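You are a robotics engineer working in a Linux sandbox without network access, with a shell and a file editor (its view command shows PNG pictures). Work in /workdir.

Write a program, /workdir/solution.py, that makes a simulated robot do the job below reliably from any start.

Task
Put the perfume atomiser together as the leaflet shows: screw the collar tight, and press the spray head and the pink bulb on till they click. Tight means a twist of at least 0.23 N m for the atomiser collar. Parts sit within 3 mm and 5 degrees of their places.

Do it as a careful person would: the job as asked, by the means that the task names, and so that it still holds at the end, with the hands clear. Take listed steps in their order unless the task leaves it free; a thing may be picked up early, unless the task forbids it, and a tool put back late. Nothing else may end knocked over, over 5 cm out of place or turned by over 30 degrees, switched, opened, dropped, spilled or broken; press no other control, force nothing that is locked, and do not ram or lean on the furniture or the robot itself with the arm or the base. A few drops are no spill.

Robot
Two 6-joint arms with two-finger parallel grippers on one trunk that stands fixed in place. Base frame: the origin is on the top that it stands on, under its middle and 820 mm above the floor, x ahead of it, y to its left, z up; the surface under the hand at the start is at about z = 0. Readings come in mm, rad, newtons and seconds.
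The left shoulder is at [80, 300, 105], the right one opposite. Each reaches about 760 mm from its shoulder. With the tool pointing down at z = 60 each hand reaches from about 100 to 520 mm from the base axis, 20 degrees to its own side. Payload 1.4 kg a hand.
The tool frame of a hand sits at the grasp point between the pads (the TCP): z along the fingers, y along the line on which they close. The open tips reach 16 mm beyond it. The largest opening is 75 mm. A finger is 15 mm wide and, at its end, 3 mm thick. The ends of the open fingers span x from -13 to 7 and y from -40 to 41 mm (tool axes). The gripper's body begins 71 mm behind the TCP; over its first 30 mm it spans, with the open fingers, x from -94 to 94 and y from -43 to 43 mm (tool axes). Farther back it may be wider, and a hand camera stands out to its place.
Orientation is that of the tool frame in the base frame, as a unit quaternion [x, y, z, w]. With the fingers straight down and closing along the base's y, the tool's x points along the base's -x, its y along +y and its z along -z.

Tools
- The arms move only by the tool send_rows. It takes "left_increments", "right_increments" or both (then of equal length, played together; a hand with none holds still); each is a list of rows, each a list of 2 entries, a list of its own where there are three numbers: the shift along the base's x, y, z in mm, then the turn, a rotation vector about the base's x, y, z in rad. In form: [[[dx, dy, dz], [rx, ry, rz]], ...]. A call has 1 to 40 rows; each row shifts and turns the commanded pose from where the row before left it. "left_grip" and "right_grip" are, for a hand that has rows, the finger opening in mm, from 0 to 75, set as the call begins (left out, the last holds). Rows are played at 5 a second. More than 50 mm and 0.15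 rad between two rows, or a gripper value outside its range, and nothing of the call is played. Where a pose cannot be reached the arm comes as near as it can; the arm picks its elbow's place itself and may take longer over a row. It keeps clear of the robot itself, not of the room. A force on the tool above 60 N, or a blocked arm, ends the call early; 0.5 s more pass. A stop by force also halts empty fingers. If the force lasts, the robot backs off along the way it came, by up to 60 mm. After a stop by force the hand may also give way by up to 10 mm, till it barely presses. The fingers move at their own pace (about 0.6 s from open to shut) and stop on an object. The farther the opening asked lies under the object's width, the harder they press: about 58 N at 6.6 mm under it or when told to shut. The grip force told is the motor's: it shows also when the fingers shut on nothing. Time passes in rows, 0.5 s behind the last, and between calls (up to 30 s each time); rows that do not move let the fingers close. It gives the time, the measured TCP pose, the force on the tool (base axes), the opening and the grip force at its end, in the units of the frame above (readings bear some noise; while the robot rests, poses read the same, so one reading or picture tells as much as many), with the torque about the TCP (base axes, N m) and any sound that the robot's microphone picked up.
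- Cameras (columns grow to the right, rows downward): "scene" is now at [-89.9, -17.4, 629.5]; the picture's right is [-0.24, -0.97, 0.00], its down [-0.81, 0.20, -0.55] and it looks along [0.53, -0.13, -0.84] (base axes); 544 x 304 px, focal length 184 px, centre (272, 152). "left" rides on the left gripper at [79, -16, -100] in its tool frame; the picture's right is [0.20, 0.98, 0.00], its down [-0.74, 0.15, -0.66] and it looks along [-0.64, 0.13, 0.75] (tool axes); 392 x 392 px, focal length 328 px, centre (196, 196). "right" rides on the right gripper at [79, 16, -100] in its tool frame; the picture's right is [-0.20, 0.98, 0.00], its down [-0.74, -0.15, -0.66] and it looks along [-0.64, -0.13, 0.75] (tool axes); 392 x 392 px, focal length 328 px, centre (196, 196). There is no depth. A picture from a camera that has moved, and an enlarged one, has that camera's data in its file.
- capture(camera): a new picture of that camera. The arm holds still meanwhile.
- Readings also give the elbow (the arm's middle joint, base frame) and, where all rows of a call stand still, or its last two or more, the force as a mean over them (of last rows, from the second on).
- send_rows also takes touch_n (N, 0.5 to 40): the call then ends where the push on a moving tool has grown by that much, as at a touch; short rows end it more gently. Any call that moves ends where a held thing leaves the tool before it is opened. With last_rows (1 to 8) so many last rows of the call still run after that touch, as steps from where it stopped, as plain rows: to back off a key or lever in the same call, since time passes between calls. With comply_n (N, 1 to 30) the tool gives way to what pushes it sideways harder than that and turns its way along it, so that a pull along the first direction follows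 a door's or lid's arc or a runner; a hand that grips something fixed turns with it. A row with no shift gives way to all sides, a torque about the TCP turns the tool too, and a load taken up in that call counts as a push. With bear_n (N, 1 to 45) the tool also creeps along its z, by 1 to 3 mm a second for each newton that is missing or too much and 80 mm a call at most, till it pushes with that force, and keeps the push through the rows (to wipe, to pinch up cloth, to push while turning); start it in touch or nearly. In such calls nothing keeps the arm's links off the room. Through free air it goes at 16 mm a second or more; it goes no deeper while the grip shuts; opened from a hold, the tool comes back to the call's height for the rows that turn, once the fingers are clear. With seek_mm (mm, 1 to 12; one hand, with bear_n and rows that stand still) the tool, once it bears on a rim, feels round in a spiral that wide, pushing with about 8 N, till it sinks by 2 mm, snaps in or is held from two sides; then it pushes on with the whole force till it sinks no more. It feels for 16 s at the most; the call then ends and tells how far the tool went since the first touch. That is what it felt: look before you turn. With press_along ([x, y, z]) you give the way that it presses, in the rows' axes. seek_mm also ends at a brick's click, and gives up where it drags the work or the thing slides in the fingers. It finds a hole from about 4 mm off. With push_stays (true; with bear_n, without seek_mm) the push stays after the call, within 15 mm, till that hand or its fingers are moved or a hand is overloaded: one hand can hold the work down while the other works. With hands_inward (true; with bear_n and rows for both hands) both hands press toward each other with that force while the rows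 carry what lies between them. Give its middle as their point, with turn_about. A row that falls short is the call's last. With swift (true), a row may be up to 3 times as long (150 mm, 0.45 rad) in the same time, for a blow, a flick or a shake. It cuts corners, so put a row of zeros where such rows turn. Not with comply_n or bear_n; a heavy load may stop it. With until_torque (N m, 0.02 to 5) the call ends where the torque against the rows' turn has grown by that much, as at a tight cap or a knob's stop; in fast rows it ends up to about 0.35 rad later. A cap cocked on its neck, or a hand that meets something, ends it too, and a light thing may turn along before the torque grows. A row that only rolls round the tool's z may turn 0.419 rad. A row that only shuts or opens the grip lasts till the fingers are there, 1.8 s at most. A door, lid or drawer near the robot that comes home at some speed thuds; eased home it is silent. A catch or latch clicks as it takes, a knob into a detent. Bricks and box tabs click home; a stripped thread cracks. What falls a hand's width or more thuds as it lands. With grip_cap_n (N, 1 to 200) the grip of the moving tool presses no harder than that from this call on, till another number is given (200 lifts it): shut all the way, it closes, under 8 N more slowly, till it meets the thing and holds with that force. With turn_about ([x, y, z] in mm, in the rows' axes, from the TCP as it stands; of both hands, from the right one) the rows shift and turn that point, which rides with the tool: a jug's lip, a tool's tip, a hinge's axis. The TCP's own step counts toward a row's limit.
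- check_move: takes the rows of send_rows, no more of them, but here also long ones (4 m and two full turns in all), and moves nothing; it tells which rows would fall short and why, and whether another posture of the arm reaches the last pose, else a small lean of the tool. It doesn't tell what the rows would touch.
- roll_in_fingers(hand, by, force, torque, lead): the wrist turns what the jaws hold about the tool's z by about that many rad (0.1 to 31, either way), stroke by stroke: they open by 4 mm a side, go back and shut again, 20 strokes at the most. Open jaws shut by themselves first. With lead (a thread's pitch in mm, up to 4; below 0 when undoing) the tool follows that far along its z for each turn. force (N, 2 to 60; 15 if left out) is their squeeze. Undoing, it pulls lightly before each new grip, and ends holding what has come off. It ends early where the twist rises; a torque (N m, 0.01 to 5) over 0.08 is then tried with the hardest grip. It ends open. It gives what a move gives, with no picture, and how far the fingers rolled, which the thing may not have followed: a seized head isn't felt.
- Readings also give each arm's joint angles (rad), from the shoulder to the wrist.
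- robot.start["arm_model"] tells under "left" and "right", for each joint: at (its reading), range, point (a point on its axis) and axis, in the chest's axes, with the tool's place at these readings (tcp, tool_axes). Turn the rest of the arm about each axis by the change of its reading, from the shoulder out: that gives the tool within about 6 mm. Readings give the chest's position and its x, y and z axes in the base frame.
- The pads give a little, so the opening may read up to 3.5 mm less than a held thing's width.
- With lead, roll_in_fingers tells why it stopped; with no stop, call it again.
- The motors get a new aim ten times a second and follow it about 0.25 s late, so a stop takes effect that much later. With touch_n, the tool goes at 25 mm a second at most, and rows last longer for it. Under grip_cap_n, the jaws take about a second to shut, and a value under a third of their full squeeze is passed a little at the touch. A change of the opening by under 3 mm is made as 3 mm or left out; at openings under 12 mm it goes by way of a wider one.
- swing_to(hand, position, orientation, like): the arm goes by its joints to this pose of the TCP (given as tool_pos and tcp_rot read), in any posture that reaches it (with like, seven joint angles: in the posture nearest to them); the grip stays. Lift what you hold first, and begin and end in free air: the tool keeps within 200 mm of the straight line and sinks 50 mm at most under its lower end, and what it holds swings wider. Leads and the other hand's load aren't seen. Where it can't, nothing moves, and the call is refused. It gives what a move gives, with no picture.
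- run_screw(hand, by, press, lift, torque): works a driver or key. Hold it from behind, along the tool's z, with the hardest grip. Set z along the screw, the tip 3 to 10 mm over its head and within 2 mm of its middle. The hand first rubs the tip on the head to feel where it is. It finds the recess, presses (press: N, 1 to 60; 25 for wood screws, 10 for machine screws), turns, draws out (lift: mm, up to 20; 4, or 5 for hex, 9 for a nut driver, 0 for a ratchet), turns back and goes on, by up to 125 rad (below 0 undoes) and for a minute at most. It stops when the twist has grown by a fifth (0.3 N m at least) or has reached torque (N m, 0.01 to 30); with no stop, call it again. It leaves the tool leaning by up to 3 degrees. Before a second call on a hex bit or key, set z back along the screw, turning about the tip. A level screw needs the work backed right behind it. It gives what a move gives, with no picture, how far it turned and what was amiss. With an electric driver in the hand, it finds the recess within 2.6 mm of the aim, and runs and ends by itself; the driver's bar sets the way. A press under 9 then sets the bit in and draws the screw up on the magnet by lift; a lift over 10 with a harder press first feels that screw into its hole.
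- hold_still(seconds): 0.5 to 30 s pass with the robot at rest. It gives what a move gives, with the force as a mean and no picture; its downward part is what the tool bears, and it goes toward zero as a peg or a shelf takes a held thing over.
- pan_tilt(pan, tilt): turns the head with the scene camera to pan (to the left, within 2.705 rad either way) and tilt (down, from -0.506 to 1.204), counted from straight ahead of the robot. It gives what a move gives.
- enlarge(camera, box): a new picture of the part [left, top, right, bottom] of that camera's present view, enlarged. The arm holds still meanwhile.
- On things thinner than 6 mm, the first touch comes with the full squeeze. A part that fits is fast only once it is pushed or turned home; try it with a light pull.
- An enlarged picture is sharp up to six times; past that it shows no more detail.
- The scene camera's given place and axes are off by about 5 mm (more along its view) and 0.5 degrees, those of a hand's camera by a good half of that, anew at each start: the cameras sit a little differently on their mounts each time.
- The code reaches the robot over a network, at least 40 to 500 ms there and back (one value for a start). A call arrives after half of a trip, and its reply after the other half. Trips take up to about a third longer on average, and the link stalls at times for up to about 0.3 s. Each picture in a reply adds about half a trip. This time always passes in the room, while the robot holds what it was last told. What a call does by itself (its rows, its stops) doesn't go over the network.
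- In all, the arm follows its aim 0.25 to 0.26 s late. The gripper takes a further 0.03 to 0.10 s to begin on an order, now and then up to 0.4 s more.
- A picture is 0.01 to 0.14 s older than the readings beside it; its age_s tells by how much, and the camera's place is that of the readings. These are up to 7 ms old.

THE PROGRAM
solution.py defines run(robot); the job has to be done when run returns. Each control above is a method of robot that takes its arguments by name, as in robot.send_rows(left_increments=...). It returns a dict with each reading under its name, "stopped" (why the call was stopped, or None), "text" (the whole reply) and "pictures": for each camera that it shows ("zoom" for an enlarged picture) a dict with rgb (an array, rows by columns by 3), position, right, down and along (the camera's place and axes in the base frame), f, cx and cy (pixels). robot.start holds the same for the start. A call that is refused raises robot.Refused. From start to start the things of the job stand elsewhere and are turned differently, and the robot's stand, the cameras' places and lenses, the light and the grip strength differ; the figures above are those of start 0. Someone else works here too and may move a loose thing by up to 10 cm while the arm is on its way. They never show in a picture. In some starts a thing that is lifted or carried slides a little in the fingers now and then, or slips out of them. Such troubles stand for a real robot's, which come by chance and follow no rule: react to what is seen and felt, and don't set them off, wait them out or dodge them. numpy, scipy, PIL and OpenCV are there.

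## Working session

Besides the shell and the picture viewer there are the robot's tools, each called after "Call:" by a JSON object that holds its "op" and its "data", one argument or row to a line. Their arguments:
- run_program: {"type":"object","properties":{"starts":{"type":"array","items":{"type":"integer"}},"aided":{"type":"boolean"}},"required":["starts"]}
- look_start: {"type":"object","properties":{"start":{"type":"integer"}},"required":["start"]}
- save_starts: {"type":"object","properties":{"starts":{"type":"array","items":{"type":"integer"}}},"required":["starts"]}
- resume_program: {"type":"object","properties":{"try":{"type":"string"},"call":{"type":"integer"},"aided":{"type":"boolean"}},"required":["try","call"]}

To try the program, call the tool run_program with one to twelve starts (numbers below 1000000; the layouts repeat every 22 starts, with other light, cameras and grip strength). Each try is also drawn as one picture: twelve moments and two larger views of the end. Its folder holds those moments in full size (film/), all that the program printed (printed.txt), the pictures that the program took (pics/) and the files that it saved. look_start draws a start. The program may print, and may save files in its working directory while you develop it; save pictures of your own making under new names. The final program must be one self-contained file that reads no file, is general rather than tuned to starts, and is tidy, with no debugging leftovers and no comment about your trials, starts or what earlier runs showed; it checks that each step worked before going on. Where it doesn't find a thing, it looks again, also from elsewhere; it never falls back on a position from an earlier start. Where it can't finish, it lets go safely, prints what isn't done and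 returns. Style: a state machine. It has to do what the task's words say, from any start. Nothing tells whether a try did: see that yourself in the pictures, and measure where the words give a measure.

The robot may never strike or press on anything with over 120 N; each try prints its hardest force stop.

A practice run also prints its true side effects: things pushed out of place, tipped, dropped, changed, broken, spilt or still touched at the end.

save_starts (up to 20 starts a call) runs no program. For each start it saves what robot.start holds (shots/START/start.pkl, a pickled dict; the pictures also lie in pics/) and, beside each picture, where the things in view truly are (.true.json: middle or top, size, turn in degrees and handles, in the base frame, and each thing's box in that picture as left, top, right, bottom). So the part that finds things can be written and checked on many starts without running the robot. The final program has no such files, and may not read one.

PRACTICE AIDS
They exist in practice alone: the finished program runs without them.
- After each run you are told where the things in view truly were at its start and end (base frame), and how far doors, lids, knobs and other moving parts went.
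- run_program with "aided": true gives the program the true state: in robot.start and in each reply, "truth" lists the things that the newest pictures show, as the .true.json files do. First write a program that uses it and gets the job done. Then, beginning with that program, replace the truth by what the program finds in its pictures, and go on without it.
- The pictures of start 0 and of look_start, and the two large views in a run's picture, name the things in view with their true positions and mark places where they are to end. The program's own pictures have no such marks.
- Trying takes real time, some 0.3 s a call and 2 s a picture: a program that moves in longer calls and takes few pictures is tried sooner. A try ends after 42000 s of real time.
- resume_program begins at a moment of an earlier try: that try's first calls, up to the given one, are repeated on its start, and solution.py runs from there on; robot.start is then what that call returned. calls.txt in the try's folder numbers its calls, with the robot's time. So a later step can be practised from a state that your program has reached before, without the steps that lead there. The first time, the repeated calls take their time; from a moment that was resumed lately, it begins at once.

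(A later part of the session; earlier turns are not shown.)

```bash
cd /workdir && cat src/e_shape.py src/f_kit.py src/g_room.py src/h_survey.py
```

```text
# ------------------------------------------------------------------ shapes

class Lathe:
    """A round or many-sided solid. Each profile row holds radius, height, and whether that rim shows as an edge."""

    def __init__(self, profile, origin=(0, 0, 0), axes=np.eye(3), holes=(), flanks=True, sides=0):
        self.radii, self.heights, marks = np.array(profile, float).T
        self.rims = [(r, z) for r, z, mark in zip(self.radii, self.heights, marks) if mark] + list(holes)
        self.origin, self.axes, self.flanks, self.sides = np.array(origin, float), axes, flanks and not sides, sides

    def raised(self, height, turn=0.0):
        other = copy.copy(self)
        other.origin, other.axes = rot_z(turn) @ self.origin + UP * height, rot_z(turn) @ self.axes
        return other

    def facing(self, bearings):
        """The headings of the surface's normals at given bearings round the axis."""
        return np.round(bearings * self.sides / (2 * np.pi)) * 2 * np.pi / self.sides if self.sides else bearings

    def bounds(self):
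        a = np.arange(0.5, 8) * np.pi / 4
        ring = np.c_[np.cos(a), np.sin(a), 0 * a] / np.cos(a - self.facing(a))[:, None]
        return self.origin + np.vstack([ring * r + UP * z for r, z in zip(self.radii, self.heights)]) @ self.axes.T

    def covers(self, points):
        x, y, z = np.moveaxis((points - self.origin) @ self.axes, -1, 0)
        out = np.hypot(x, y)
        if self.sides:
            out *= np.cos(np.arctan2(y, x) - self.facing(np.arctan2(y, x)))
        return ((out < np.interp(z, self.heights, self.radii) - 0.12)
                & (z > self.heights[0] + 0.05) & (z < self.heights[-1] - 0.05))

    def edges(self, eye, spacing):
        """Points and directions of the rims and of the outline as seen from the eye."""
        eye = (eye - self.origin) @ self.axes
        points, directions = [np.zeros((0, 3))], [np.zeros((0, 3))]
        for r, z in self.rims:
            a = np.linspace(0, 2 * np.pi, int(6 * min(r, 16) / spacing) + 6, endpoint=False)
            normal = self.facing(a)
            out = r / np.cos(a - normal)
            points.append(np.c_[out * np.cos(a), out * np.sin(a), np.full_like(a, z)])
            directions.append(np.c_[-np.sin(normal), np.cos(normal), 0 * a])
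        for r0, r1, z0, z1 in zip(self.radii, self.radii[1:], self.heights, self.heights[1:]):
            if not self.flanks or z1 - z0 < 0.5:
                continue
            cosine = (r0 + (r1 - r0) * (eye[2] - z0) / (z1 - z0)) / max(norm(eye[:2]), 1e-6)
            count = int(np.hypot(r1 - r0, z1 - z0) / spacing + 0.7)
            for a in heading(eye) + np.arccos(np.clip(cosine, -1, 1)) * np.array([1, -1]) if abs(cosine) < 1 else ():
                start, end = rot_z(a) @ [r0, 0, z0], rot_z(a) @ [r1, 0, z1]
                points.append(start + (end - start) * (np.arange(count)[:, None] + 0.5) / max(count, 1))
                directions.append(np.tile(unit(end - start), (count, 1)))
        return self.origin + np.vstack(points) @ self.axes.T, np.vstack(directions) @ self.axes.T


class Thing:
    """A part: its shape, the kit's scale, and the pose of its foot."""

    def __init__(self, shape, scale, p, R=np.eye(3)):
        self.shape, self.scale, self.p, self.R = shape, scale, np.array(p, float), R

    @property
    def axis(self):
        return self.R[:, 2]

    def point(self, height):
        return self.p + self.axis * height * self.scale

    def posed(self, p, R=None):
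        return Thing(self.shape, self.scale, p, self.R if R is None else R)

    def changed(self, step):
        return self.posed(self.p + step[:3], rot(step[3:]) @ self.R)

    def leeway(self, shift, turn=0.0, axes=np.eye(3), about=None):
        """The steps of one standard deviation each by which the pose may be off, as columns."""
        lever = np.zeros(3) if about is None else self.p - about
        shifts, turns = axes * np.maximum(shift, 1e-3), axes * np.maximum(turn, 1e-5)
        return np.block([[shifts, np.cross(turns.T, lever).T], [np.zeros((3, 3)), turns]])

    def to_room(self, points):
        return self.p + self.scale * points @ self.R.T

    def bounds(self, lowest=-np.inf):
        """Points round the thing, from a height upward."""
        points = np.vstack([lathe.bounds() for lathe in self.shape])
        return self.to_room(points[points[:, 2] >= lowest])

    def posts(self):
        """Upright posts (x, y, radius, top) that enclose the thing."""
        clouds = [self.to_room(lathe.bounds()) for lathe in self.shape]
        middles = [(cloud.min(0) + cloud.max(0))[:2] / 2 for cloud in clouds]
        return np.array([(*middle, norm(cloud[:, :2] - middle).max(), cloud[:, 2].max())
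                         for middle, cloud in zip(middles, clouds)])

    def hides(self, points, eye):
        """Which points of the room this thing hides from the eye."""
        points, eye = (points - self.p) @ self.R / self.scale, (eye - self.p) @ self.R / self.scale
        way = points[:, None] + unit(eye - points)[:, None] * np.geomspace(0.4, 90, 40)[:, None]
        return np.any([lathe.covers(way).any(1) for lathe in self.shape], axis=0)

    def edges(self, shot, others=(), spacing=0.8):
        """Points and directions, in the room, of the edges that show in a picture."""
        eye = (shot.place - self.p) @ self.R / self.scale
        pieces = [lathe.edges(eye, max(spacing, 2.5 / shot.pixels_per_mm(self.p))) for lathe in self.shape]
        points = self.to_room(np.vstack([piece[0] for piece in pieces]))
        directions = np.vstack([piece[1] for piece in pieces]) @ self.R.T
        pixels = shot.project(points)
        shows = (pixels.min(1) > 3) & ((shot.size - pixels).min(1) > 3) & ~shot.behind_fingers(points)
        for thing in (self, *others):
            shows[shows] = ~thing.hides(points[shows], shot.place)
        return points[shows], directions[shows]


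# ------------------------------------------------------------ edge matching

def gradients(shot, sigma):
    """The picture's structure as three channels (xx, xy, yy), with strong edges levelled off."""
    if sigma not in shot.cache:
        image = blur(np.log(shot.rgb + 20), sigma)
        gx, gy = cv2.Sobel(image, -1, 1, 0) / 8, cv2.Sobel(image, -1, 0, 1) / 8
        tensor = cv2.merge([(gx * gx).sum(2), (gx * gy).sum(2), (gy * gy).sum(2)])
        power = tensor[..., 0] + tensor[..., 2]
        shot.cache[sigma] = tensor / (power + (0.035 / sigma) ** 2 + 3 * np.median(power))[..., None]
    return shot.cache[sigma]


def normals_of(shot, points, directions):
    along = unit(shot.project(points + 0.1 * directions) - shot.project(points))
    return np.stack([-along[..., 1], along[..., 0]], -1)


def edge_score(shot, pixels, normals, sigma):
    """How clearly the picture has an edge across each normal: near 1 if so, near 0 or below if not."""
    xx, xy, yy = np.moveaxis(sample(gradients(shot, sigma), pixels), -1, 0)
    nx, ny = normals[..., 0], normals[..., 1]
    inside = (pixels.min(-1) > 0) & ((shot.size - pixels).min(-1) > 0)
    return ((xx - yy) * (nx * nx - ny * ny) + 4 * xy * nx * ny) * inside


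def grid(reach, step, axes=np.eye(3)[:2]):
    """Shifts that fill a disc."""
    steps = np.arange(-int(reach / step), int(reach / step) + 1) * step
    return np.array([[a, b] for a in steps for b in steps if np.hypot(a, b) <= reach]) @ axes


def shift_scores(thing, shots, shifts, step, others=(), doubt=10):
    """How well the thing's edges match the pictures at each shift; doubt counts as that many points not matched."""
    total, count = np.zeros(len(shifts)), doubt
    for shot in shots:
        points, directions = thing.edges(shot, others, 1.5)
        if len(points):
            sigma = max(1.0, round(0.45 * step * shot.pixels_per_mm(thing.p)))
            pixels = shot.project(points + shifts[:, None])
            total += edge_score(shot, pixels, normals_of(shot, points, directions), sigma).sum(1)
            count += len(points)
    return total / count


def best_shift(thing, shots, reach, step=0.4, others=(), axes=np.eye(3)[:2]):
    """The thing shifted to where its edges match the pictures best."""
    shifts = grid(reach, step, axes)
    return thing.posed(thing.p + shifts[shift_scores(thing, shots, shifts, step, others).argmax()])


def best_spin(thing, shots, reach, others=()):
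    """The thing turned about its axis to where its edges match the pictures best."""
    trials = [thing.posed(thing.p, thing.R @ rot_z(a)) for a in np.linspace(-reach, reach, 2 * int(reach / 0.05) + 1)]
    return max(trials, key=lambda trial: shift_scores(trial, shots, grid(0.8, 0.4), 0.5, others).max())


def edge_offsets(shot, pixels, normals, reach):
    """For each pixel, how far along its normal the most fitting edge lies, and how clear that edge is."""
    if "soft" not in shot.cache:
        shot.cache["soft"] = blur(np.sqrt(shot.rgb + 5), 1.0)
    steps = np.arange(-np.ceil(reach) - 1, np.ceil(reach) + 1.1, 0.5)
    line = pixels[:, None] + steps[:, None] * normals[:, None]
    side = normals[:, None, ::-1] * [1.5, -1.5]
    colours = sum(sample(shot.cache["soft"], line + k * side) for k in (-1, 0, 1)) / 3
    slope, steps = norm(colours[:, 2:] - colours[:, :-2]), steps[1:-1]
    peak = (slope[:, 1:-1] >= slope[:, :-2]) & (slope[:, 1:-1] > slope[:, 2:])
    clear = slope[:, 1:-1] ** 2 / (slope[:, 1:-1] ** 2 + 0.2 ** 2) * peak
    clear *= np.clip(edge_score(shot, line[:, 2:-2], normals[:, None], 1.0) * 2, 0, 1)
    best = (clear * np.exp(-0.7 * (steps[1:-1] / reach) ** 2)).argmax(1)
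    rows = np.arange(len(best))
    before, at, after = slope[rows, best], slope[rows, best + 1], slope[rows, best + 2]
    return steps[best + 1] + 0.25 * (after - before) / np.maximum(2 * at - before - after, 1e-3), clear[rows, best]


def refine(thing, leeway, shots, start, others=()):
    """Fits the pose of a thing to the edges in pictures. Returns it with the share of its edges that were found."""
    now = start
    belief = np.linalg.inv(leeway @ leeway.T)
    for reach in (1.2, 0.9, 0.6, 0.5, 0.4, 0.4):
        matrix, pull = belief.copy(), belief @ np.r_[thing.p - now.p, rot_vector(thing.R @ now.R.T)]
        found = []
        for shot in shots:
            points, directions = now.edges(shot, others)
            if len(points) < 8:
                continue
            zoom = shot.pixels_per_mm(now.p)
            pixels, normals = shot.project(points), normals_of(shot, points, directions)
            offsets, clear = edge_offsets(shot, pixels, normals, max(2.0, reach * zoom))
            motions = [e + 0 * points for e in np.eye(3)] + [np.cross(e, points - now.p) for e in np.eye(3)]
            rows = np.array([((shot.project(points + 1e-3 * m) - pixels) * normals).sum(1) for m in motions]).T / 1e-3
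            noise = 0.5 + 0.2 * reach * zoom
            trust = clear / (1 + (offsets / noise) ** 2) / noise ** 2 * min(1.0, 25 / len(points))
            matrix += rows.T @ (rows * trust[:, None])
            pull += rows.T @ (offsets * trust)
            found.append(np.mean((clear > 0.3) & (np.abs(offsets) < 0.7 + 0.2 * zoom)))
        now = now.changed(np.linalg.solve(matrix, pull))
    return now, float(np.mean(found or [0.0]))


def match(thing, shots, reach, rise=1.0, tilt=0.002, spin=0.0, others=()):
    """Looks for a standing thing round its expected pose. Returns it as found, and the share of its edges seen."""
    start = best_shift(thing, shots, reach, max(0.4, reach / 25), others)
    if spin:
        start = best_shift(best_spin(start, shots, spin, others), shots, 2.5, 0.4, others)
    return refine(start, start.leeway([4, 4, rise], [tilt, tilt, min(spin, 0.1)]), shots, start, others)


# --------------------------------------------------------------------- kit

NECK_TOP, FLANGE_TOP, STEM_TOP, TUBE_END = 78.8, 2.0, 26.0, -58.5
RING_TOP, COLLAR_TOP, HEAD_DECK, SPIGOT_TOP, BULB_MIDDLE, BULB_TOP = 4.0, 19.1, 19.2, 31.2, 32.3, 54.8
SHAPES = {
    "flacon": [Lathe([(9.4, 61.8, 1), (9.4, NECK_TOP, 1)], holes=[(6.1, NECK_TOP)]),
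               Lathe([(29.55, 9, 1), (29.55, 46.4, 1)], holes=[(25.95, 47.1)], sides=8),
               Lathe([(25.5, 47.3, 0), (20, 55, 0), (9, 61, 0)], flanks=False)],
    "tube": [Lathe([(8.95, 0, 1), (8.95, FLANGE_TOP, 1), (3.97, FLANGE_TOP + 0.01, 0), (3.97, 23, 0),
                    (2.9, STEM_TOP, 1)]),
             Lathe([(1.2, TUBE_END, 1), (2.0, -56, 0), (2.0, -18.01, 0), (2.6, -18, 0), (5.45, -14, 0), (5.45, 0, 0)])],
    "ring": [Lathe([(9.0, 0, 1), (9.0, RING_TOP, 1)], holes=[(4.5, RING_TOP)])],
    "collar": [Lathe([(16.1, 0, 1), (16.1, COLLAR_TOP, 1)], holes=[(4.7, COLLAR_TOP)])],
    "head": [Lathe([(8.9, 0, 1), (8.9, HEAD_DECK, 1), (4.0, HEAD_DECK + 0.01, 0), (4.0, 29, 0), (2.9, SPIGOT_TOP, 1)]),
             Lathe([(2.5, 7, 0), (2.5, 16, 0), (1.3, 22.2, 0)], (0, 0, 16.3), rot_x(np.pi / 2 - 0.03))],
    "bulb": [Lathe([(8.05, 0, 1), (8.05, 12, 0)]),
             Lathe([(19.2 * np.cos(t), BULB_MIDDLE + 22.3 * np.sin(t), 0) for t in np.linspace(-1.2, 1.43, 16)],
                   holes=[(2.45, 54.5)])],
}
PEDESTAL = Lathe([(6.6, -10, 1), (6.6, 0, 0)])
STANDS = {
    "tube": ((-84.8, 25.2, 62.5), [Lathe([(10.95, -62.5, 1), (10.95, 0, 1)])]),
    "ring": ((-85.0, -30.0, 10.0), [PEDESTAL, Lathe([(3.85, 0, 0), (3.85, 6.4, 0), (2.8, 9, 1)])]),
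    "head": ((80.75, -31.4, 10.0), [PEDESTAL]),
    "bulb": ((148.5, -4.5, 10.0), [PEDESTAL]),
}
SEATS = {"tube": NECK_TOP, "ring": NECK_TOP + FLANGE_TOP, "collar": 68.0, "head": 93.0, "bulb": 93.0 + HEAD_DECK}
NOZZLE_OVER_LABEL = np.pi / 2
THREAD, LEAD = 7.0, 2.0 / (2 * np.pi)

# How a thing is gripped: height and width there, how far down the fingers, squeeze, and tilts of the tool to choose from.
Grip = namedtuple("Grip", "height width reach force tilts")
GRIPS = {
    "flacon": Grip(72.0, 18.8, 9.0, 40, (0.0,)),
    "tube": Grip(16.5, 7.9, 5.0, 25, (0.3, 0.15)),
    "ring": Grip(2.0, 18.0, 12.0, 10, (0.0,)),
    "collar": Grip(11.0, 32.2, 9.0, 200, (0.0,)),
    "head": Grip(11.0, 17.8, 8.0, 200, (0.2, 0.1, 0.0, -0.15, -0.3)),
    "bulb": Grip(BULB_MIDDLE, 38.0, 5.0, 200, (0.3, 0.15)),
}

# How the fingertips bear on the parts that click home.
PUSHES = {"head": Grip(HEAD_DECK + 6, 0.0, 12.0, 200, ()), "bulb": Grip(BULB_MIDDLE, 30.0, 31.0, 200, ())}

# Heights of the mouth of a part, and of the tip on the flacon that the mouth has to pass.
MOUTHS = {"tube": TUBE_END, "ring": 0.0, "collar": 17.0, "head": 0.0, "bulb": 0.0}
TIPS = {"tube": NECK_TOP, "ring": NECK_TOP + STEM_TOP, "collar": NECK_TOP + STEM_TOP, "head": NECK_TOP + STEM_TOP,
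        "bulb": SEATS["head"] + SPIGOT_TOP}


def assembly(seats):
    """The shape of the flacon with parts on it at the given heights. Its x axis points through the label."""
    return SHAPES["flacon"] + [lathe.raised(z, NOZZLE_OVER_LABEL) for name, z in seats.items() for lathe in SHAPES[name]]


# ------------------------------------------------------------ room and paths

FINGER_BALLS = np.array([
    (x, thick / 2, z, thick / 2)
    for z, back, front, thick in ((14.5, -4, 3, 3), (8, -7, 3, 4.5), (0, -11, 3, 6), (-12, -19, 2, 9),
                                  (-24, -28, 1, 13), (-36, -38, 0, 17), (-48, -50, -2, 21), (-60, -72, -3, 24))
    for x in np.linspace(back, front, int((front - back) / max(0.7 * thick, 5)) + 2)])
BODY_BALLS = np.array(
    [(x, y, -80, 12) for x in np.linspace(-83, -1, 6) for y in np.linspace(-33, 33, 5)]
    + [(-44, 0, -110, 34), (-44, 0, -135, 34), (-44, 0, -166, 46), (-44, 0, -230, 60), (88, 18, -110, 17)]
    + [(x, 3 + x / 6, -120 + x / 9, 7) for x in range(-10, 75, 10)])


def hand_balls(arm, p, R, opening):
    """Centres and radii of balls that fill the gripper, its camera and what it holds."""
    finger = FINGER_BALLS + [0, opening / 2, 0, 0]
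    balls = np.vstack([finger, finger * [1, -1, 1, 1], BODY_BALLS * [1, np.sign(arm.camera_place[1]), 1, 1]])
    if arm.held:
        balls = np.vstack([balls, np.pad(arm.held.bounds(), ((0, 0), (0, 1)))])
    return p + balls[:, :3] @ R.T, balls[:, 3]


class Room:
    """What a hand has to keep clear of: upright posts on the board, the clutter round it, and the robot."""

    # Beyond so far to the left of, to the right of, or behind the board's middle, things may stand so high.
    CLUTTER = ((360, 228, 108, 45), (360, 410, 132, 115), (560, 410, 1000, 175), (560, 560, 1000, 280))
    ROBOT = np.array([(*SHOULDERS["right"][:2], 88, 260), (*SHOULDERS["left"][:2], 88, 260), (0, 0, 80, 700)])

    def __init__(self, arms):
        self.arms = arms
        self.board = None
        self.posts = {"robot": self.ROBOT}

    def gaps(self, points, without=()):
        """Distance of each point to the nearest post or to the clutter."""
        gap = points[:, 2] - 120
        if self.board:
            u, v, _ = self.board.local(points).T * self.board.scale
            gap = np.min([np.maximum(points[:, 2] - top, np.min([left + u, right - u, behind - v], 0))
                          for left, right, behind, top in self.CLUTTER], 0)
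        posts = [posts for name, posts in self.posts.items() if name not in without]
        if posts:
            posts = np.vstack(posts)
            beside, above = cdist(points[:, :2], posts[:, :2]) - posts[:, 2], points[:, 2:] - posts[:, 3]
            gap = np.minimum(gap, np.maximum(beside, above).min(1))
        return gap

    def clearance(self, arm, p, R, opening, without=()):
        """How near a hand at this pose, with what it holds, comes to anything but what is named."""
        centres, radii = hand_balls(arm, p, R, opening)
        gaps = self.gaps(centres, without)
        if self.board:
            tips = ((centres - p) @ R[:, 2] > -5) | (radii == 0)
            gaps = np.minimum(gaps, centres[:, 2] - self.board.middle[2] + 22 * tips)
        for other in self.arms:
            if other is not arm and "hands" not in without and norm(other.pose[0] - p) < 400:
                there, sizes = hand_balls(other, *other.pose, other.opening)
                gaps = np.minimum(gaps, (cdist(centres, there) - sizes).min(1) - 15)
        return (gaps - radii).min()

    def ease(self, arm, poses, opening, without=()):
        """How freely a hand can take poses, from 12 (with room to spare) to below 0 (not at all)."""
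        ease = min(12.0, *[120 * (joint_margin(arm.joints_for(*pose)) - 0.035) for pose in poses])
        return ease if ease < 0 else min(ease, *[self.clearance(arm, *pose, opening, without) for pose in poses])


def travel(arm, room, p, R):
    """Goes up, across above everything, and down to a pose."""
    p0, R0 = arm.aimed_pose
    goal = arm.joints_for(p, R)
    if joint_margin(goal) < 0:
        raise Trouble("a pose is out of reach")

    def column(q, foot, frame, level):
        heights = np.linspace(foot[2], level, max(0, int(np.ceil((level - foot[2]) / 20))) + 1)[1:]
        return [q] + [arm.joints_near(np.r_[foot[:2], z], frame) for z in heights]

    tallest = max([posts[:, 3].max() for name, posts in room.posts.items() if name != "robot"], default=0)
    for level in np.arange(tallest + 28, 350, 10.0):
        rise, sink = column(arm.aim, p0, R0, level), column(goal, p, R, level)[::-1]
        if np.isnan(rise + sink).any():
            break
        across = arm.arc(rise[-1], sink[0], 0.5)
        if all(room.clearance(arm, *arm.pose_at(q), arm.opening, ["robot"]) > 9 for q in across):
            stops = rise + sink
            return arm.run([q for a, b in zip(stops, stops[1:]) for q in arm.arc(a, b)])
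    raise Trouble("no free way for the hand")


def viewpoints(arm, room, target, bearing, nearest=140, least_tilt=0.0):
    """Free poses of the TCP from which the camera sees a point, the nearest and best turned first."""
    place, axes = arm.camera_in_tool()
    poses = []
    for turn in (0, 0.25, -0.25, 0.5, -0.5, 0.9, -0.9):
        for tilt in least_tilt + np.array([0.0, 0.15, 0.3, 0.45]):
            R = rot(-rot_z(arm.outward(target))[:, 1] * tilt) @ tool_frame(bearing + turn)
            for distance in range(nearest, nearest + 180, 20):
                for row in (0.0, -0.17, -0.33):
                    p = target - R @ (place + distance * axes @ [0, np.sin(row), np.cos(row)])
                    poses.append((distance + 110 * abs(turn) + 30 * tilt + 40 * row, p, R))
    for _, p, R in sorted(poses, key=lambda pose: pose[0]):
        if joint_margin(arm.joints_for(p, R)) > 0.04 and room.clearance(arm, p, R, arm.opening) > 10:
            yield p, R


# ------------------------------------------------------------------ survey

SURVEY = np.array([[-0.4, -0.25, 1.75, 1.45, 1.3, 1.8], [-0.05, -0.65, 1.7, 1.4, 1.3, 1.85],
                   [0.4, -0.55, 1.65, 1.45, 1.0, 1.8], [0.4, -0.45, 1.65, 1.35, 1.05, 1.65],
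                   [0.35, -0.4, 1.85, 1.35, 0.8, 1.85], [-0.3, -0.2, 1.55, 1.45, 1.5, 1.85]])
POSTURE_LOW = np.array([-0.9, -0.7, 1.2, 0.7, 1.15, -1.7])
POSTURE_HIGH = np.array([1.3, 0.5, 2.3, 1.5, 2.0, 1.7])


def free_postures(arm, room, count=4000):
    """Joint angles, spread over the work space, at which the hand is clear of everything."""
    postures = np.random.default_rng(0).uniform(POSTURE_LOW, POSTURE_HIGH, (count, 6))
    poses = [arm.pose_at(q) for q in postures]
    return [(q, pose) for q, pose in zip(postures, poses)
            if 150 < pose[0][2] < 240 and room.clearance(arm, *pose, 75.0) > 18]


def in_clear_view(arm, points, pose):
    """Which points show in the part of the picture that the fingers leave free."""
    u, v = (arm.pixel_of(points, pose) / arm.picture_size).T
    return (np.abs(u - 0.5) < 0.46) & (v > 0.04) & (v < 0.56)


def border_postures(arm, board, candidates, count):
    """Postures as unlike each other as can be that show a corner of the mat, every corner in turn."""
    corners = board.corners()
    showing = []
    for i, corner in enumerate(corners):
        arms = corner + 70 * unit(corners[[i - 1, (i + 1) % 4]] - corner)
        showing.append([q for q, pose in candidates if in_clear_view(arm, np.vstack([corner, arms]), pose).all()])
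    chosen = []
    for postures in [np.array(found) for found in showing if found] * count:
        taken = np.array(chosen + list(SURVEY[:3]))
        chosen.append(postures[norm((postures[:, None] - taken) * [0.5, 1, 1, 2, 2, 1]).min(1).argmax()])
    return sorted(chosen[:count], key=lambda q: -q[5])
```

```bash
cd /workdir && cat src/i_search.py src/j_scene.py src/k_1plan.py
```

```text
# ------------------------------------------------------------------ search

FOOT_RADIUS = {"flacon": 26.0, "collar": 16.0, "ring": 9.0}
SEARCH_HALF = BOARD_HALF + [110, 105]


def beyond_edge(board, p):
    """How far a point lies outside the board, in kit units, and the direction that leads off it."""
    local = board.local(p)[:2]
    axis = (np.abs(local) - BOARD_HALF).argmax()
    return abs(local[axis]) - BOARD_HALF[axis], rot_z(board.yaw)[:, axis] * np.sign(local[axis])


def at_rest(board, p, radius):
    """The pose of a round foot at a place: flat on the board or the table, or tipped over the board's edge."""
    out, away = beyond_edge(board, p)
    if out <= 0 or out >= radius:
        return np.r_[p[:2], board.middle[2] - (out > 0) * BOARD_THICK * board.scale], np.eye(3)
    tilt = np.arcsin(min(0.6, BOARD_THICK / (radius + out)))
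    return np.r_[p[:2], board.middle[2] - out * np.tan(tilt) * board.scale], rot(np.cross(UP, away) * tilt)


def standing_poses(board, radius, step):
    """Poses with shifts about them that cover all the ways a thing may stand on or near the board."""
    axes = rot_z(board.yaw).T[:2] * board.scale
    span = np.arange(-20, 20, step)
    tile = np.array([[a, b] for a in span for b in span])
    for u in np.arange(20 - SEARCH_HALF[0], SEARCH_HALF[0], 40):
        for v in np.arange(20 - SEARCH_HALF[1], SEARCH_HALF[1], 40):
            out = (np.abs(tile + [u, v]) - BOARD_HALF).max(1)
            for level, there in ((0.0, out < 2), (-BOARD_THICK, out > radius - 2)):
                if there.any():
                    yield board.point(u, v, level), np.eye(3), tile[there] @ axes
    for axis, sign in ((0, 1), (0, -1), (1, 1), (1, -1)):
        strip = tile[np.abs(tile[:, axis]) < radius / 3] @ axes
        for along in np.arange(20 - BOARD_HALF[1 - axis], BOARD_HALF[1 - axis], 38):
            for out in (0.25 * radius, 0.75 * radius):
                local = np.roll([sign * (BOARD_HALF[axis] + out), along], axis)
                yield *at_rest(board, board.point(*local), radius), strip


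def likely_places(shape, scale, poses, shots, step, others=(), count=3):
    """The poses of a shape that match the pictures best, well apart from each other."""
    found = []
    for p, R, shifts in poses:
        thing = Thing(shape, scale, p, R)
        middle = thing.bounds().mean(0)
        showing = [shot for shot in shots if (np.abs(shot.project(middle) / shot.size - 0.5) < 0.5).all()]
        scores = shift_scores(thing, showing, shifts, step, others, 60)
        found.append((scores.max(), thing.posed(p + shifts[scores.argmax()])))
    best = []
    for score, thing in sorted(found, key=lambda entry: -entry[0]):
        if len(best) < count and all(norm(thing.p - other.p) > 20 for other in best):
            say('   candidate', thing.p, thing.axis, score)  #D
            thing.score = score  #D
            best.append(thing)
    return best


def label_scores(flacon, shot):
    """For each facet of the flacon, how clearly a picture shows a line of print on it."""
    y, z = np.meshgrid(np.arange(-11, 11.1, 0.2), np.arange(15, 41.1, 0.2))
    scores = np.zeros(8)
    for k in range(8):
        turn = rot_z(k * np.pi / 4)
        points = flacon.to_room(np.stack([29.6 + 0 * y, y, z], -1) @ turn.T)
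        pixels = shot.project(points)
        facing = (flacon.R @ turn)[:, 0] @ unit((shot.place - points.mean((0, 1))) * [1, 1, 0])
        if facing > 0.7 and np.abs(pixels / shot.size - 0.5).max() < 0.5 and not sample(shot.hand_mask(), pixels).any():
            patch = blur(sample(np.log(shot.rgb.sum(2) + 60), pixels), 1)
            strokes = cv2.blur(np.abs(np.diff(patch, axis=1)), (13, 15))
            rows = np.percentile(strokes[:, 20:-20], 25, axis=1)
            scores[k] = rows[35:-35].max() / (np.percentile(rows, 30) + 0.001)
    return scores


# ------------------------------------------------------------------- scene

SEEN = 0.42
MARKS = {"head": 16.0, "ring": 3.0, "tube": 8.0}
SPINS = {"flacon": np.pi / 8, "head": 0.3}


class Scene:
    """What is known of the board and the parts, and the looking that keeps it up to date."""

    def __init__(self, arm, room):
        self.arm, self.room = arm, room
        self.board = None
        self.things = {}
        self.seats = {}
        self.levels = {}
        self.labelled = False
        self.searches = 0

    @property
    def flacon(self):
        return self.things["flacon"]

    def note(self, name, thing):
        self.things[name] = thing
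        self.room.posts[name] = thing.posts()
        return thing

    def place(self, name, thing):
        """Notes a thing at a new place. The level that it stands on anchors all later looks at it."""
        self.levels[name] = thing.p[2]
        return self.note(name, thing)

    def forget(self, name):
        self.things.pop(name, None)
        self.room.posts.pop(name, None)

    def note_seat(self, name, height):
        """Counts a part as being on the flacon at a height, or as off it if that is None."""
        self.seats = {part: z for part, z in {**self.seats, name: height}.items() if z is not None}
        self.note("flacon", Thing(assembly(self.seats), self.board.scale, self.flacon.p, self.flacon.R))

    def note_board(self, board):
        self.board = board
        for name, (place, stand) in STANDS.items():
            self.room.posts[name + " stand"] = Thing(stand, board.scale, board.point(*place)).posts()

    def on_stand(self, name):
        place, stand = STANDS[name]
        return Thing(SHAPES[name] + stand, self.board.scale, self.board.point(*place), rot_z(self.board.yaw))

    def on_flacon(self, name, height=None):
        foot = self.flacon.point(self.seats[name] if height is None else height)
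        return Thing(SHAPES[name], self.board.scale, foot, self.flacon.R @ rot_z(NOZZLE_OVER_LABEL))

    def without(self, name):
        """The flacon with all that is on it but one part."""
        seats = {part: z for part, z in self.seats.items() if part != name}
        return Thing(assembly(seats), self.board.scale, self.flacon.p, self.flacon.R)

    def keep_high(self):
        """Keeps the hand above all that may stand on the board while a thing's place is not known."""
        top = Thing(assembly(self.seats), self.board.scale, self.board.middle).posts()[:, 3].max()
        self.room.posts["unknown"] = np.array([[*self.board.middle[:2], 500, max(top, self.board.point(0, 0, 92)[2])]])

    def turn_to(self, points, turn, nearest=140, least_tilt=0.0):
        """Takes the camera to where it has points in view, from about that turn off the line from the shoulder."""
        middle = (points.min(0) + points.max(0)) / 2
        for pose in viewpoints(self.arm, self.room, middle, self.arm.outward(middle) + turn, nearest, least_tilt):
            pixels = self.arm.pixel_of(points, pose) / self.arm.picture_size
            if np.abs(pixels - 0.5).max() < 0.48:
                return travel(self.arm, self.room, *pose)
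        raise Trouble("there is no place to look from")

    def look_at(self, points, turn):
        self.turn_to(points, turn)
        return self.arm.shoot_at(points, 1.3)

    def survey(self):
        """Finds the board, and calibrates the arm on its borders and on the parts on its stands."""
        arm, room, shots = self.arm, self.room, []
        TAG[0] = 'survey'  #D
        for count, q in enumerate(SURVEY, 1):
            travel(arm, room, *arm.pose_at(q))
            shots.append(arm.shoot())
            try:
                if count >= 3:
                    gain = mat_gain(shots)
                    board = rough_board(shots, gain)
                    break
            except Trouble:
                if count == len(SURVEY):
                    raise
        for q in border_postures(arm, board, free_postures(arm, room), 7):
            travel(arm, room, *arm.pose_at(q))
            shots.append(arm.shoot())
        views = [(shot, mat_borders(shot, gain)) for shot in shots]
        self.board, misfit = calibrate(arm, board, views)
        say('cal1', self.board.middle, np.degrees(self.board.yaw), '%.3f' % self.board.scale, misfit, arm.offsets * 1e3, arm.mount_shift)  #D
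        if misfit > 1.5:
            raise Trouble("the board's borders do not fit the pictures")
        room.board = self.board
        self.keep_high()
        marks = [mark for name in MARKS for turn in (-0.9, 0.9) for mark in self.mark(name, turn)]
        room.board, misfit = calibrate(arm, self.board, views, marks)
        self.note_board(room.board)
        say('cal2', self.board.middle, np.degrees(self.board.yaw), '%.3f' % self.board.scale, misfit, arm.offsets * 1e3, arm.mount_shift)  #D
        return shots

    def mark(self, name, turn):
        """Yields a calibration mark from a close picture of a part on its stand, if it is there."""
        TAG[0] = 'mark'  #D
        thing = self.on_stand(name)
        shot = self.look_at(thing.bounds(-15), turn)
        fitted, share = refine(thing, thing.leeway(5.0), [shot], best_shift(thing, [shot], 6))
        say('   mark', name, share, fitted.p - thing.p)  #D
        if share > 0.55:
            point = fitted.point(MARKS[name])
            yield (shot, np.add(STANDS[name][0], UP * MARKS[name]), shot.project(point),
                   norm(point - shot.place) / thing.scale)

    def calibrate_helper(self, arm):
        """Calibrates the other arm on the known board, and ties it to the flacon."""
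        TAG[0] = 'left'  #D
        middle, shots = self.flacon.point(50), []
        for turn, tilt in ((-0.6, 0.15), (0.6, 0.3), (0.0, 0.0), (0.0, 0.65)):
            for pose in viewpoints(arm, self.room, middle, arm.outward(middle) + turn, 220, tilt):
                travel(arm, self.room, *pose)
                shots.append(arm.shoot())
                break
        gain = mat_gain(shots)
        misfit = calibrate(arm, self.board, [(shot, mat_borders(shot, gain)) for shot in shots], known="board")[1]
        found, share = match(self.flacon, shots, 25, rise=6.0)
        say('left cal', misfit, arm.offsets * 1e3, arm.shoulder, found.p - self.flacon.p, share)  #D
        if misfit > 2.0 or share < SEEN:
            raise Missing("flacon")
        arm.shoulder = arm.shoulder + self.flacon.p - found.p

    def overview(self):
        """New pictures of the whole work place, from other sides each time, and the board's place from them."""
        TAG[0] = 'overview'  #D
        self.searches += 1
        shots = []
        for i, (u, v) in enumerate(((-170, -70), (-170, 70), (0, 70), (0, -70), (170, -70), (170, 70))):
            point = self.board.point(u, v, 20)
            bearing = self.arm.outward(point) + 1.1 * (-1) ** (i + self.searches)
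            for pose in viewpoints(self.arm, self.room, point, bearing, 280):
                travel(self.arm, self.room, *pose)
                shots.append(self.arm.shoot())
                break
        gain = mat_gain(shots)
        board, misfit = calibrate(self.arm, self.board, [(shot, mat_borders(shot, gain)) for shot in shots], known="arm")
        say('board again', board.middle - self.board.middle, board.yaw - self.board.yaw, misfit)  #D
        if misfit < 2.0:
            self.note_board(board)
        return shots

    def candidates(self, name, shots, guess):
        """Where a thing may be: at the guess, then as the given pictures show, then as new ones show."""
        if guess:
            yield guess.posed(at_rest(self.board, guess.p, 1)[0], turn_onto(guess.axis, UP) @ guess.R)
        for _ in range(3):
            shots = shots or self.overview()
            if name in STANDS:
                yield self.on_stand(name)
            if name in FOOT_RADIUS:
                spins = np.arange(3) * np.pi / 12 if name == "flacon" else [0.0]
                poses = [(p, R @ rot_z(spin), shifts)
                         for p, R, shifts in standing_poses(self.board, FOOT_RADIUS[name], 2.0) for spin in spins]
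                shape = assembly(self.seats) if name == "flacon" else SHAPES[name]
                yield from likely_places(shape, self.board.scale, poses, shots, 2.0)
            shots = None

    def inspect(self, name, thing):
        """Fits a thing to close pictures from two sides. Returns it, or None if it is not there."""
        TAG[0] = 'inspect ' + name  #D
        shots = [self.look_at(thing.bounds(-15), turn) for turn in (0.8, -0.8)]
        found, share = match(thing, shots, 8, tilt=0.1, spin=SPINS.get(name, 0.0))
        if angle_between(found.axis, UP) < 0.07:
            upright = found.posed(found.p, turn_onto(found.axis, UP) @ found.R)
            found, share = match(upright, shots, 4, spin=SPINS.get(name, 0.0) / 4)
        say('inspect', name, found.p, found.p - thing.p, found.axis, share)  #D
        return found if share > SEEN else None

    def find(self, name, shots=None, guess=None):
        """Searches the work place for a thing."""
        self.keep_high()
        self.labelled = self.labelled and name != "flacon"
        for thing in self.candidates(name, shots, guess):
            found = self.inspect(name, thing)
            if found:
                del self.room.posts["unknown"]
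                return self.place(name, found)
        raise Trouble("the %s was not found" % name)

    def confirm(self, name, reach=9.0, rise=0.5, lowest=-15.0, loose=None):
        """Fits a thing to one picture from where the hand is, but for a loose part on it. Returns the picture."""
        TAG[0] = 'see ' + name  #D
        thing = self.things[name]
        shot = self.arm.shoot_at(np.vstack([thing.bounds(lowest) + shift for shift in grid(reach / 2, reach / 2)]), 1.1)
        others = [self.arm.load] if self.arm.held else []
        if loose:
            thing, others = self.without(loose), [self.on_flacon(loose)]
        thing = thing.posed(np.r_[thing.p[:2], self.levels[name]])
        found, share = match(thing, [shot], reach, rise, spin=SPINS.get(name, 0.0) * (lowest < 0), others=others)
        say('see', name, found.p, found.p - thing.p, 'yaw %.1f' % np.degrees(heading(found.R[:, 0])), share)  #D
        if share < SEEN:
            raise Missing(name)
        if name == "flacon" and label_scores(found, shot).max() > 5.5:
            found.R, self.labelled = found.R @ rot_z(label_scores(found, shot).argmax() * np.pi / 4), True
            say('LABEL', label_scores(found, shot).max(), 'yaw %.0f' % np.degrees(wrap(heading(found.R[:, 0]) + np.pi / 2))); tell('flacon')  #D
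        self.note(name, self.things[name].posed(found.p, found.R))
        return shot

    def see_part(self, name, shot):
        """Fits a part that is on the flacon to a picture by itself."""
        part, others = self.on_flacon(name), [self.without(name)] + ([self.arm.load] if self.arm.held else [])
        return refine(part, part.leeway([0.4, 0.4, 0.1], [0.002, 0.002, 0.05]), [shot], part, others)[0]

    def see_seat(self, name, shots, highest):
        """Looks for a part along the flacon's axis. Returns it with its height there."""
        part, others = self.on_flacon(name, SEATS[name]), [self.without(name)]
        shifts = np.array([shift + UP * z for z in np.arange(-3, highest, 0.4) for shift in grid(0.5, 0.5)])
        part = part.posed(part.p + shifts[shift_scores(part, shots, shifts, 0.4, others).argmax()] * UP)
        start = best_spin(part, shots, SPINS[name], others) if name in SPINS else part
        part, share = refine(start, start.leeway([0.15, 0.15, 2], [0.002, 0.002, 0.05]), shots, start, others)
        height = (part.p - self.flacon.p)[2] / part.scale
        share = max(share, match(part, shots, 2.0, tilt=0.02, others=others)[1])
        say('seat', name, height - SEATS[name], share, 'yaw %.1f' % np.degrees(heading(self.flacon.R.T @ -part.R[:, 1])))  #D
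        if share < 0.35:
            raise Missing(name)
        return part, height

    def see_held(self, name):
        """Measures how the held part sits in the fingers."""
        TAG[0] = 'held ' + name  #D
        arm = self.arm
        thing, (p, R) = arm.load, arm.pose
        axes = turn_onto(-R[:, 2], thing.axis) @ R
        shots = [arm.shoot_at(thing.bounds(), 1.35)]
        start = best_shift(thing, shots, 4, axes=axes.T[:2])
        start = best_spin(start, shots, SPINS[name]) if name in SPINS else start
        leeway = thing.leeway([1.5, 0.7, 1.5], [0.01, 0.05, 0.2], axes, thing.point(GRIPS[name].height))
        found, share = refine(thing, leeway, shots, start)
        was = arm.held  #D
        arm.hold(found)
        say('held', name, arm.held.p, arm.held.p - was.p, 'axis', arm.held.axis[:2] * 100, (arm.held.axis - was.axis)[:2] * 100, share)  #D
        if share < 0.3:
            raise Trouble("the %s does not sit right in the fingers" % name)


# ---------------------------------------------------------------- planning

FINGERTIPS, PLAY, TWIST_OPENING = 16.0, 22.0, 48.0
STROKE, LAST_TWIST = 3.53, 0.44


def grasp_pose(thing, grip, R):
    """The tool's pose for a grip. A low thing is taken nearer the fingertips, so that they clear its support."""
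    middle = thing.point(grip.height)
    depth = middle[2] - thing.bounds()[:, 2].min() - 0.5 - 5 * abs(R[2, 0])
    return middle - max(grip.reach, FINGERTIPS + depth / R[2, 2]) * R[:, 2], R


def lift_for(name):
    return 72.0 if name == "tube" else 22.0


def head_ease(arm, room, head, R, flacon):
    """How freely a hand that takes the head like R clears the nozzle, and can set it over the label."""
    turn = flacon.R @ rot_z(NOZZLE_OVER_LABEL) @ head.R.T
    p, frame = grasp_pose(head.posed(flacon.point(SEATS["head"]), turn @ head.R), GRIPS["head"], turn @ R)
    return min(40 * (0.7 - abs(heading(-head.R[:, 1] @ R))),
               room.ease(arm, [(p, frame), (p + 28 * UP, frame)], 40.0, ["flacon", "hands"]))


def best_grasp(arm, room, name, thing, flacons):
    """The easiest way to take a part: its ease, the tool's frame, and which of the flacon's poses suits it."""
    grip, best = GRIPS[name], (-np.inf, -np.inf, None, None)
    choices = [(abs(turn) + 2 * rank, turn, tilt)
               for rank, tilt in enumerate(grip.tilts) for turn in np.arange(-1.95, 2, 0.15)]
    for cost, turn, tilt in sorted(choices):
        if 12 - cost < best[0]:
            break
        p, R = grasp_pose(thing, grip, turn_onto(UP, thing.axis) @ tool_frame(arm.outward(thing.p) + turn, tilt))
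        ease = room.ease(arm, [(p, R), (p + lift_for(name) * UP, R)], grip.width + PLAY, [name, name + " stand"])
        flacon = flacons[0]
        if name == "head" and ease - cost > best[0]:
            eases = [head_ease(arm, room, thing, R, flacon) for flacon in flacons]
            ease, flacon = min(ease, max(eases)), flacons[int(np.argmax(eases))]
        best = max(best, (ease - cost, ease, R, flacon), key=lambda entry: entry[0])
    return best[1:]


def best_regrip(arm, room, name, thing):
    """The frame of the tool, as nearly along a leaning or lying part as can be, and its tilt against the part."""
    grip, choices = GRIPS[name], []
    for yaw in np.arange(0, 2 * np.pi, 0.1):
        for tilt in np.arange(-3.1, 3.1, 0.1):
            R = turn_onto(UP, thing.axis) @ tool_frame(yaw, tilt)
            if R[2, 2] < -0.7 and abs(R[2, 1]) < 0.08:
                choices.append((abs(tilt) + 2 * abs(R[2, 1]), tilt, R))
    for need in (4, 0):
        for _, tilt, R in sorted(choices, key=lambda choice: choice[0]):
            p = grasp_pose(thing, grip, R)[0]
            if room.ease(arm, [(p, R), (p + 12 * UP, R)], grip.width + PLAY, [name, name + " stand"]) > need:
                return R, tilt
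    raise Trouble("the %s cannot be reached" % name)


def best_set_down(scene, tilt, opening):
    """A pose of the tool with that tilt which sets the held part down on a free place of the board."""
    arm, board = scene.arm, scene.board
    places = [p for p in board.middle + grid(190, 10) if beyond_edge(board, p)[0] < -28 and 215 < arm.radius(p) < 370]
    free = scene.room.gaps(np.array(places))
    for i in np.argsort(-free):
        for turn in (1.5, -1.5, 1.0, -1.0, 0.0):
            R = tool_frame(arm.outward(places[i]) + turn, tilt)
            points = arm.held.bounds() @ R.T
            p = places[i] - np.r_[points[:, :2].mean(0), points[:, 2].min()]
            if scene.room.ease(arm, [(p, R), (p + 12 * UP, R)], opening) > 4:
                return p, R
    raise Trouble("there is no place to set the part down")


def twist_poses(flacon, bearing):
    """Poses for the last twist. Left hand: above, holding. Right hand: standing off, gripping, turned."""
    R = tool_frame(bearing, 1.0)
    holding = flacon.p + 38 * UP - 10 * R[:, 2]
    gripping, turned = [(flacon.point(SEATS["collar"] + 10) - 9 * frame[:, 2], frame)
                        for frame in (tool_frame(bearing + k * LAST_TWIST / 2, -0.62) for k in (1, -1))]
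    standing_off = (gripping[0] - 39 * gripping[1][:, 2], gripping[1])
    return [(holding + 60 * UP, R), (holding, R)], [standing_off, gripping, turned]


def best_twist(right, left, room, flacon):
    """The ease and the bearing of the easiest way for both hands to take the flacon."""
    gone, best = ["flacon", "tube", "ring", "collar", "hands"], (-np.inf, -np.inf, None)
    for aside in sorted(np.arange(-0.5, 0.51, 0.05), key=abs):
        if 12 - 8 * abs(aside) < best[0]:
            break
        bearing = right.outward(flacon.p) - 2.0 + aside
        left_poses, right_poses = twist_poses(flacon, bearing)
        ease = min(room.ease(left, left_poses, 75.0, gone), room.ease(right, right_poses, TWIST_OPENING, gone))
        best = max(best, (ease - 8 * abs(aside), ease, bearing), key=lambda entry: entry[0])
    return best[1:]


def facings(arm, flacon, bearing):
    """The flacon turned so that a pair of facets lies along a bearing; label toward the arm first."""
    yaws = sorted(bearing + np.arange(8) * np.pi / 4, key=lambda yaw: -abs(wrap(yaw - arm.outward(flacon.p))))
    return [flacon.posed(flacon.p, rot_z(yaw)) for yaw in yaws]


def work_pose(scene, left, p, need, unhindered):
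    """The flacon at a place, turned for the last steps; None if the work left is not that easy there."""
    right, room = scene.arm, copy.copy(scene.room)
    flacon = Thing(assembly({"tube": SEATS["tube"], "collar": SEATS["collar"]}), scene.board.scale, p)
    room.posts = {**room.posts, "flacon": np.vstack([flacon.posts(), [*p[:2], 22, flacon.point(TIPS["bulb"])[2]]])}
    strokes = [(flacon.point(z), tool_frame(right.outward(p) + turn))
               for z, turn in ((134, STROKE / 2), (102, 0.0), (102, -STROKE / 2))]
    if room.ease(right, strokes, 54.0, ["flacon", "tube", "hands"]) < need:
        return None
    ease, bearing = best_twist(right, left, room, flacon)
    if ease < need:
        return None
    choices = facings(right, flacon, bearing)
    for name, best in unhindered.items():
        ease, _, chosen = best_grasp(right, room, name, scene.things[name], choices)
        if best > 0 and ease < min(need, best - 1):
            return None
        choices = [chosen] if name == "head" else choices
    return choices[0]


def best_work_pose(scene, left):
    """Where the flacon should stand: where it is if that will do, else near by with a free straight way there."""
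    flacon, board, arm = scene.flacon, scene.board, scene.arm
    out = beyond_edge(board, flacon.p)[0]
    stays = angle_between(flacon.axis, UP) < 0.05 and (out < -20 or out > 33) and 245 < arm.radius(flacon.p) < 375
    spots = []
    for p in flacon.p + grid(280, 14):
        out, radius = beyond_edge(board, p)[0], arm.radius(p)
        if (out < -32 or out > 45) and 258 < radius < 360:
            way = np.linspace(flacon.p, p, 30) * [1, 1, 0] + UP * board.middle[2]
            gaps = scene.room.gaps(way, ["flacon"]) - 33 * board.scale
            if gaps.min() >= min(8.0, gaps[0] - 0.5) and gaps[-1] > 14:
                spots.append((norm(p - flacon.p) + 150 * (out > 0) + max(0, radius - 330), at_rest(board, p, 26)[0]))
    spots = [p for _, p in sorted(spots, key=lambda spot: spot[0])]
    room = copy.copy(scene.room)
    room.posts = {name: posts for name, posts in room.posts.items() if name != "flacon"}
    turned = facings(arm, flacon.posed((spots + [flacon.p])[0]), 0.0)
    unhindered = {name: best_grasp(arm, room, name, scene.things[name], turned)[0] for name in SEATS if name in scene.things}
    for need, places in ((2, [flacon.p] * int(stays)), (9, spots), (5, spots), (0.5, [flacon.p] * int(stays) + spots)):
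        for p in places:
            pose = work_pose(scene, left, p, need, unhindered)
            if pose:
                return pose
    raise Trouble("there is no place to work on the flacon")
```

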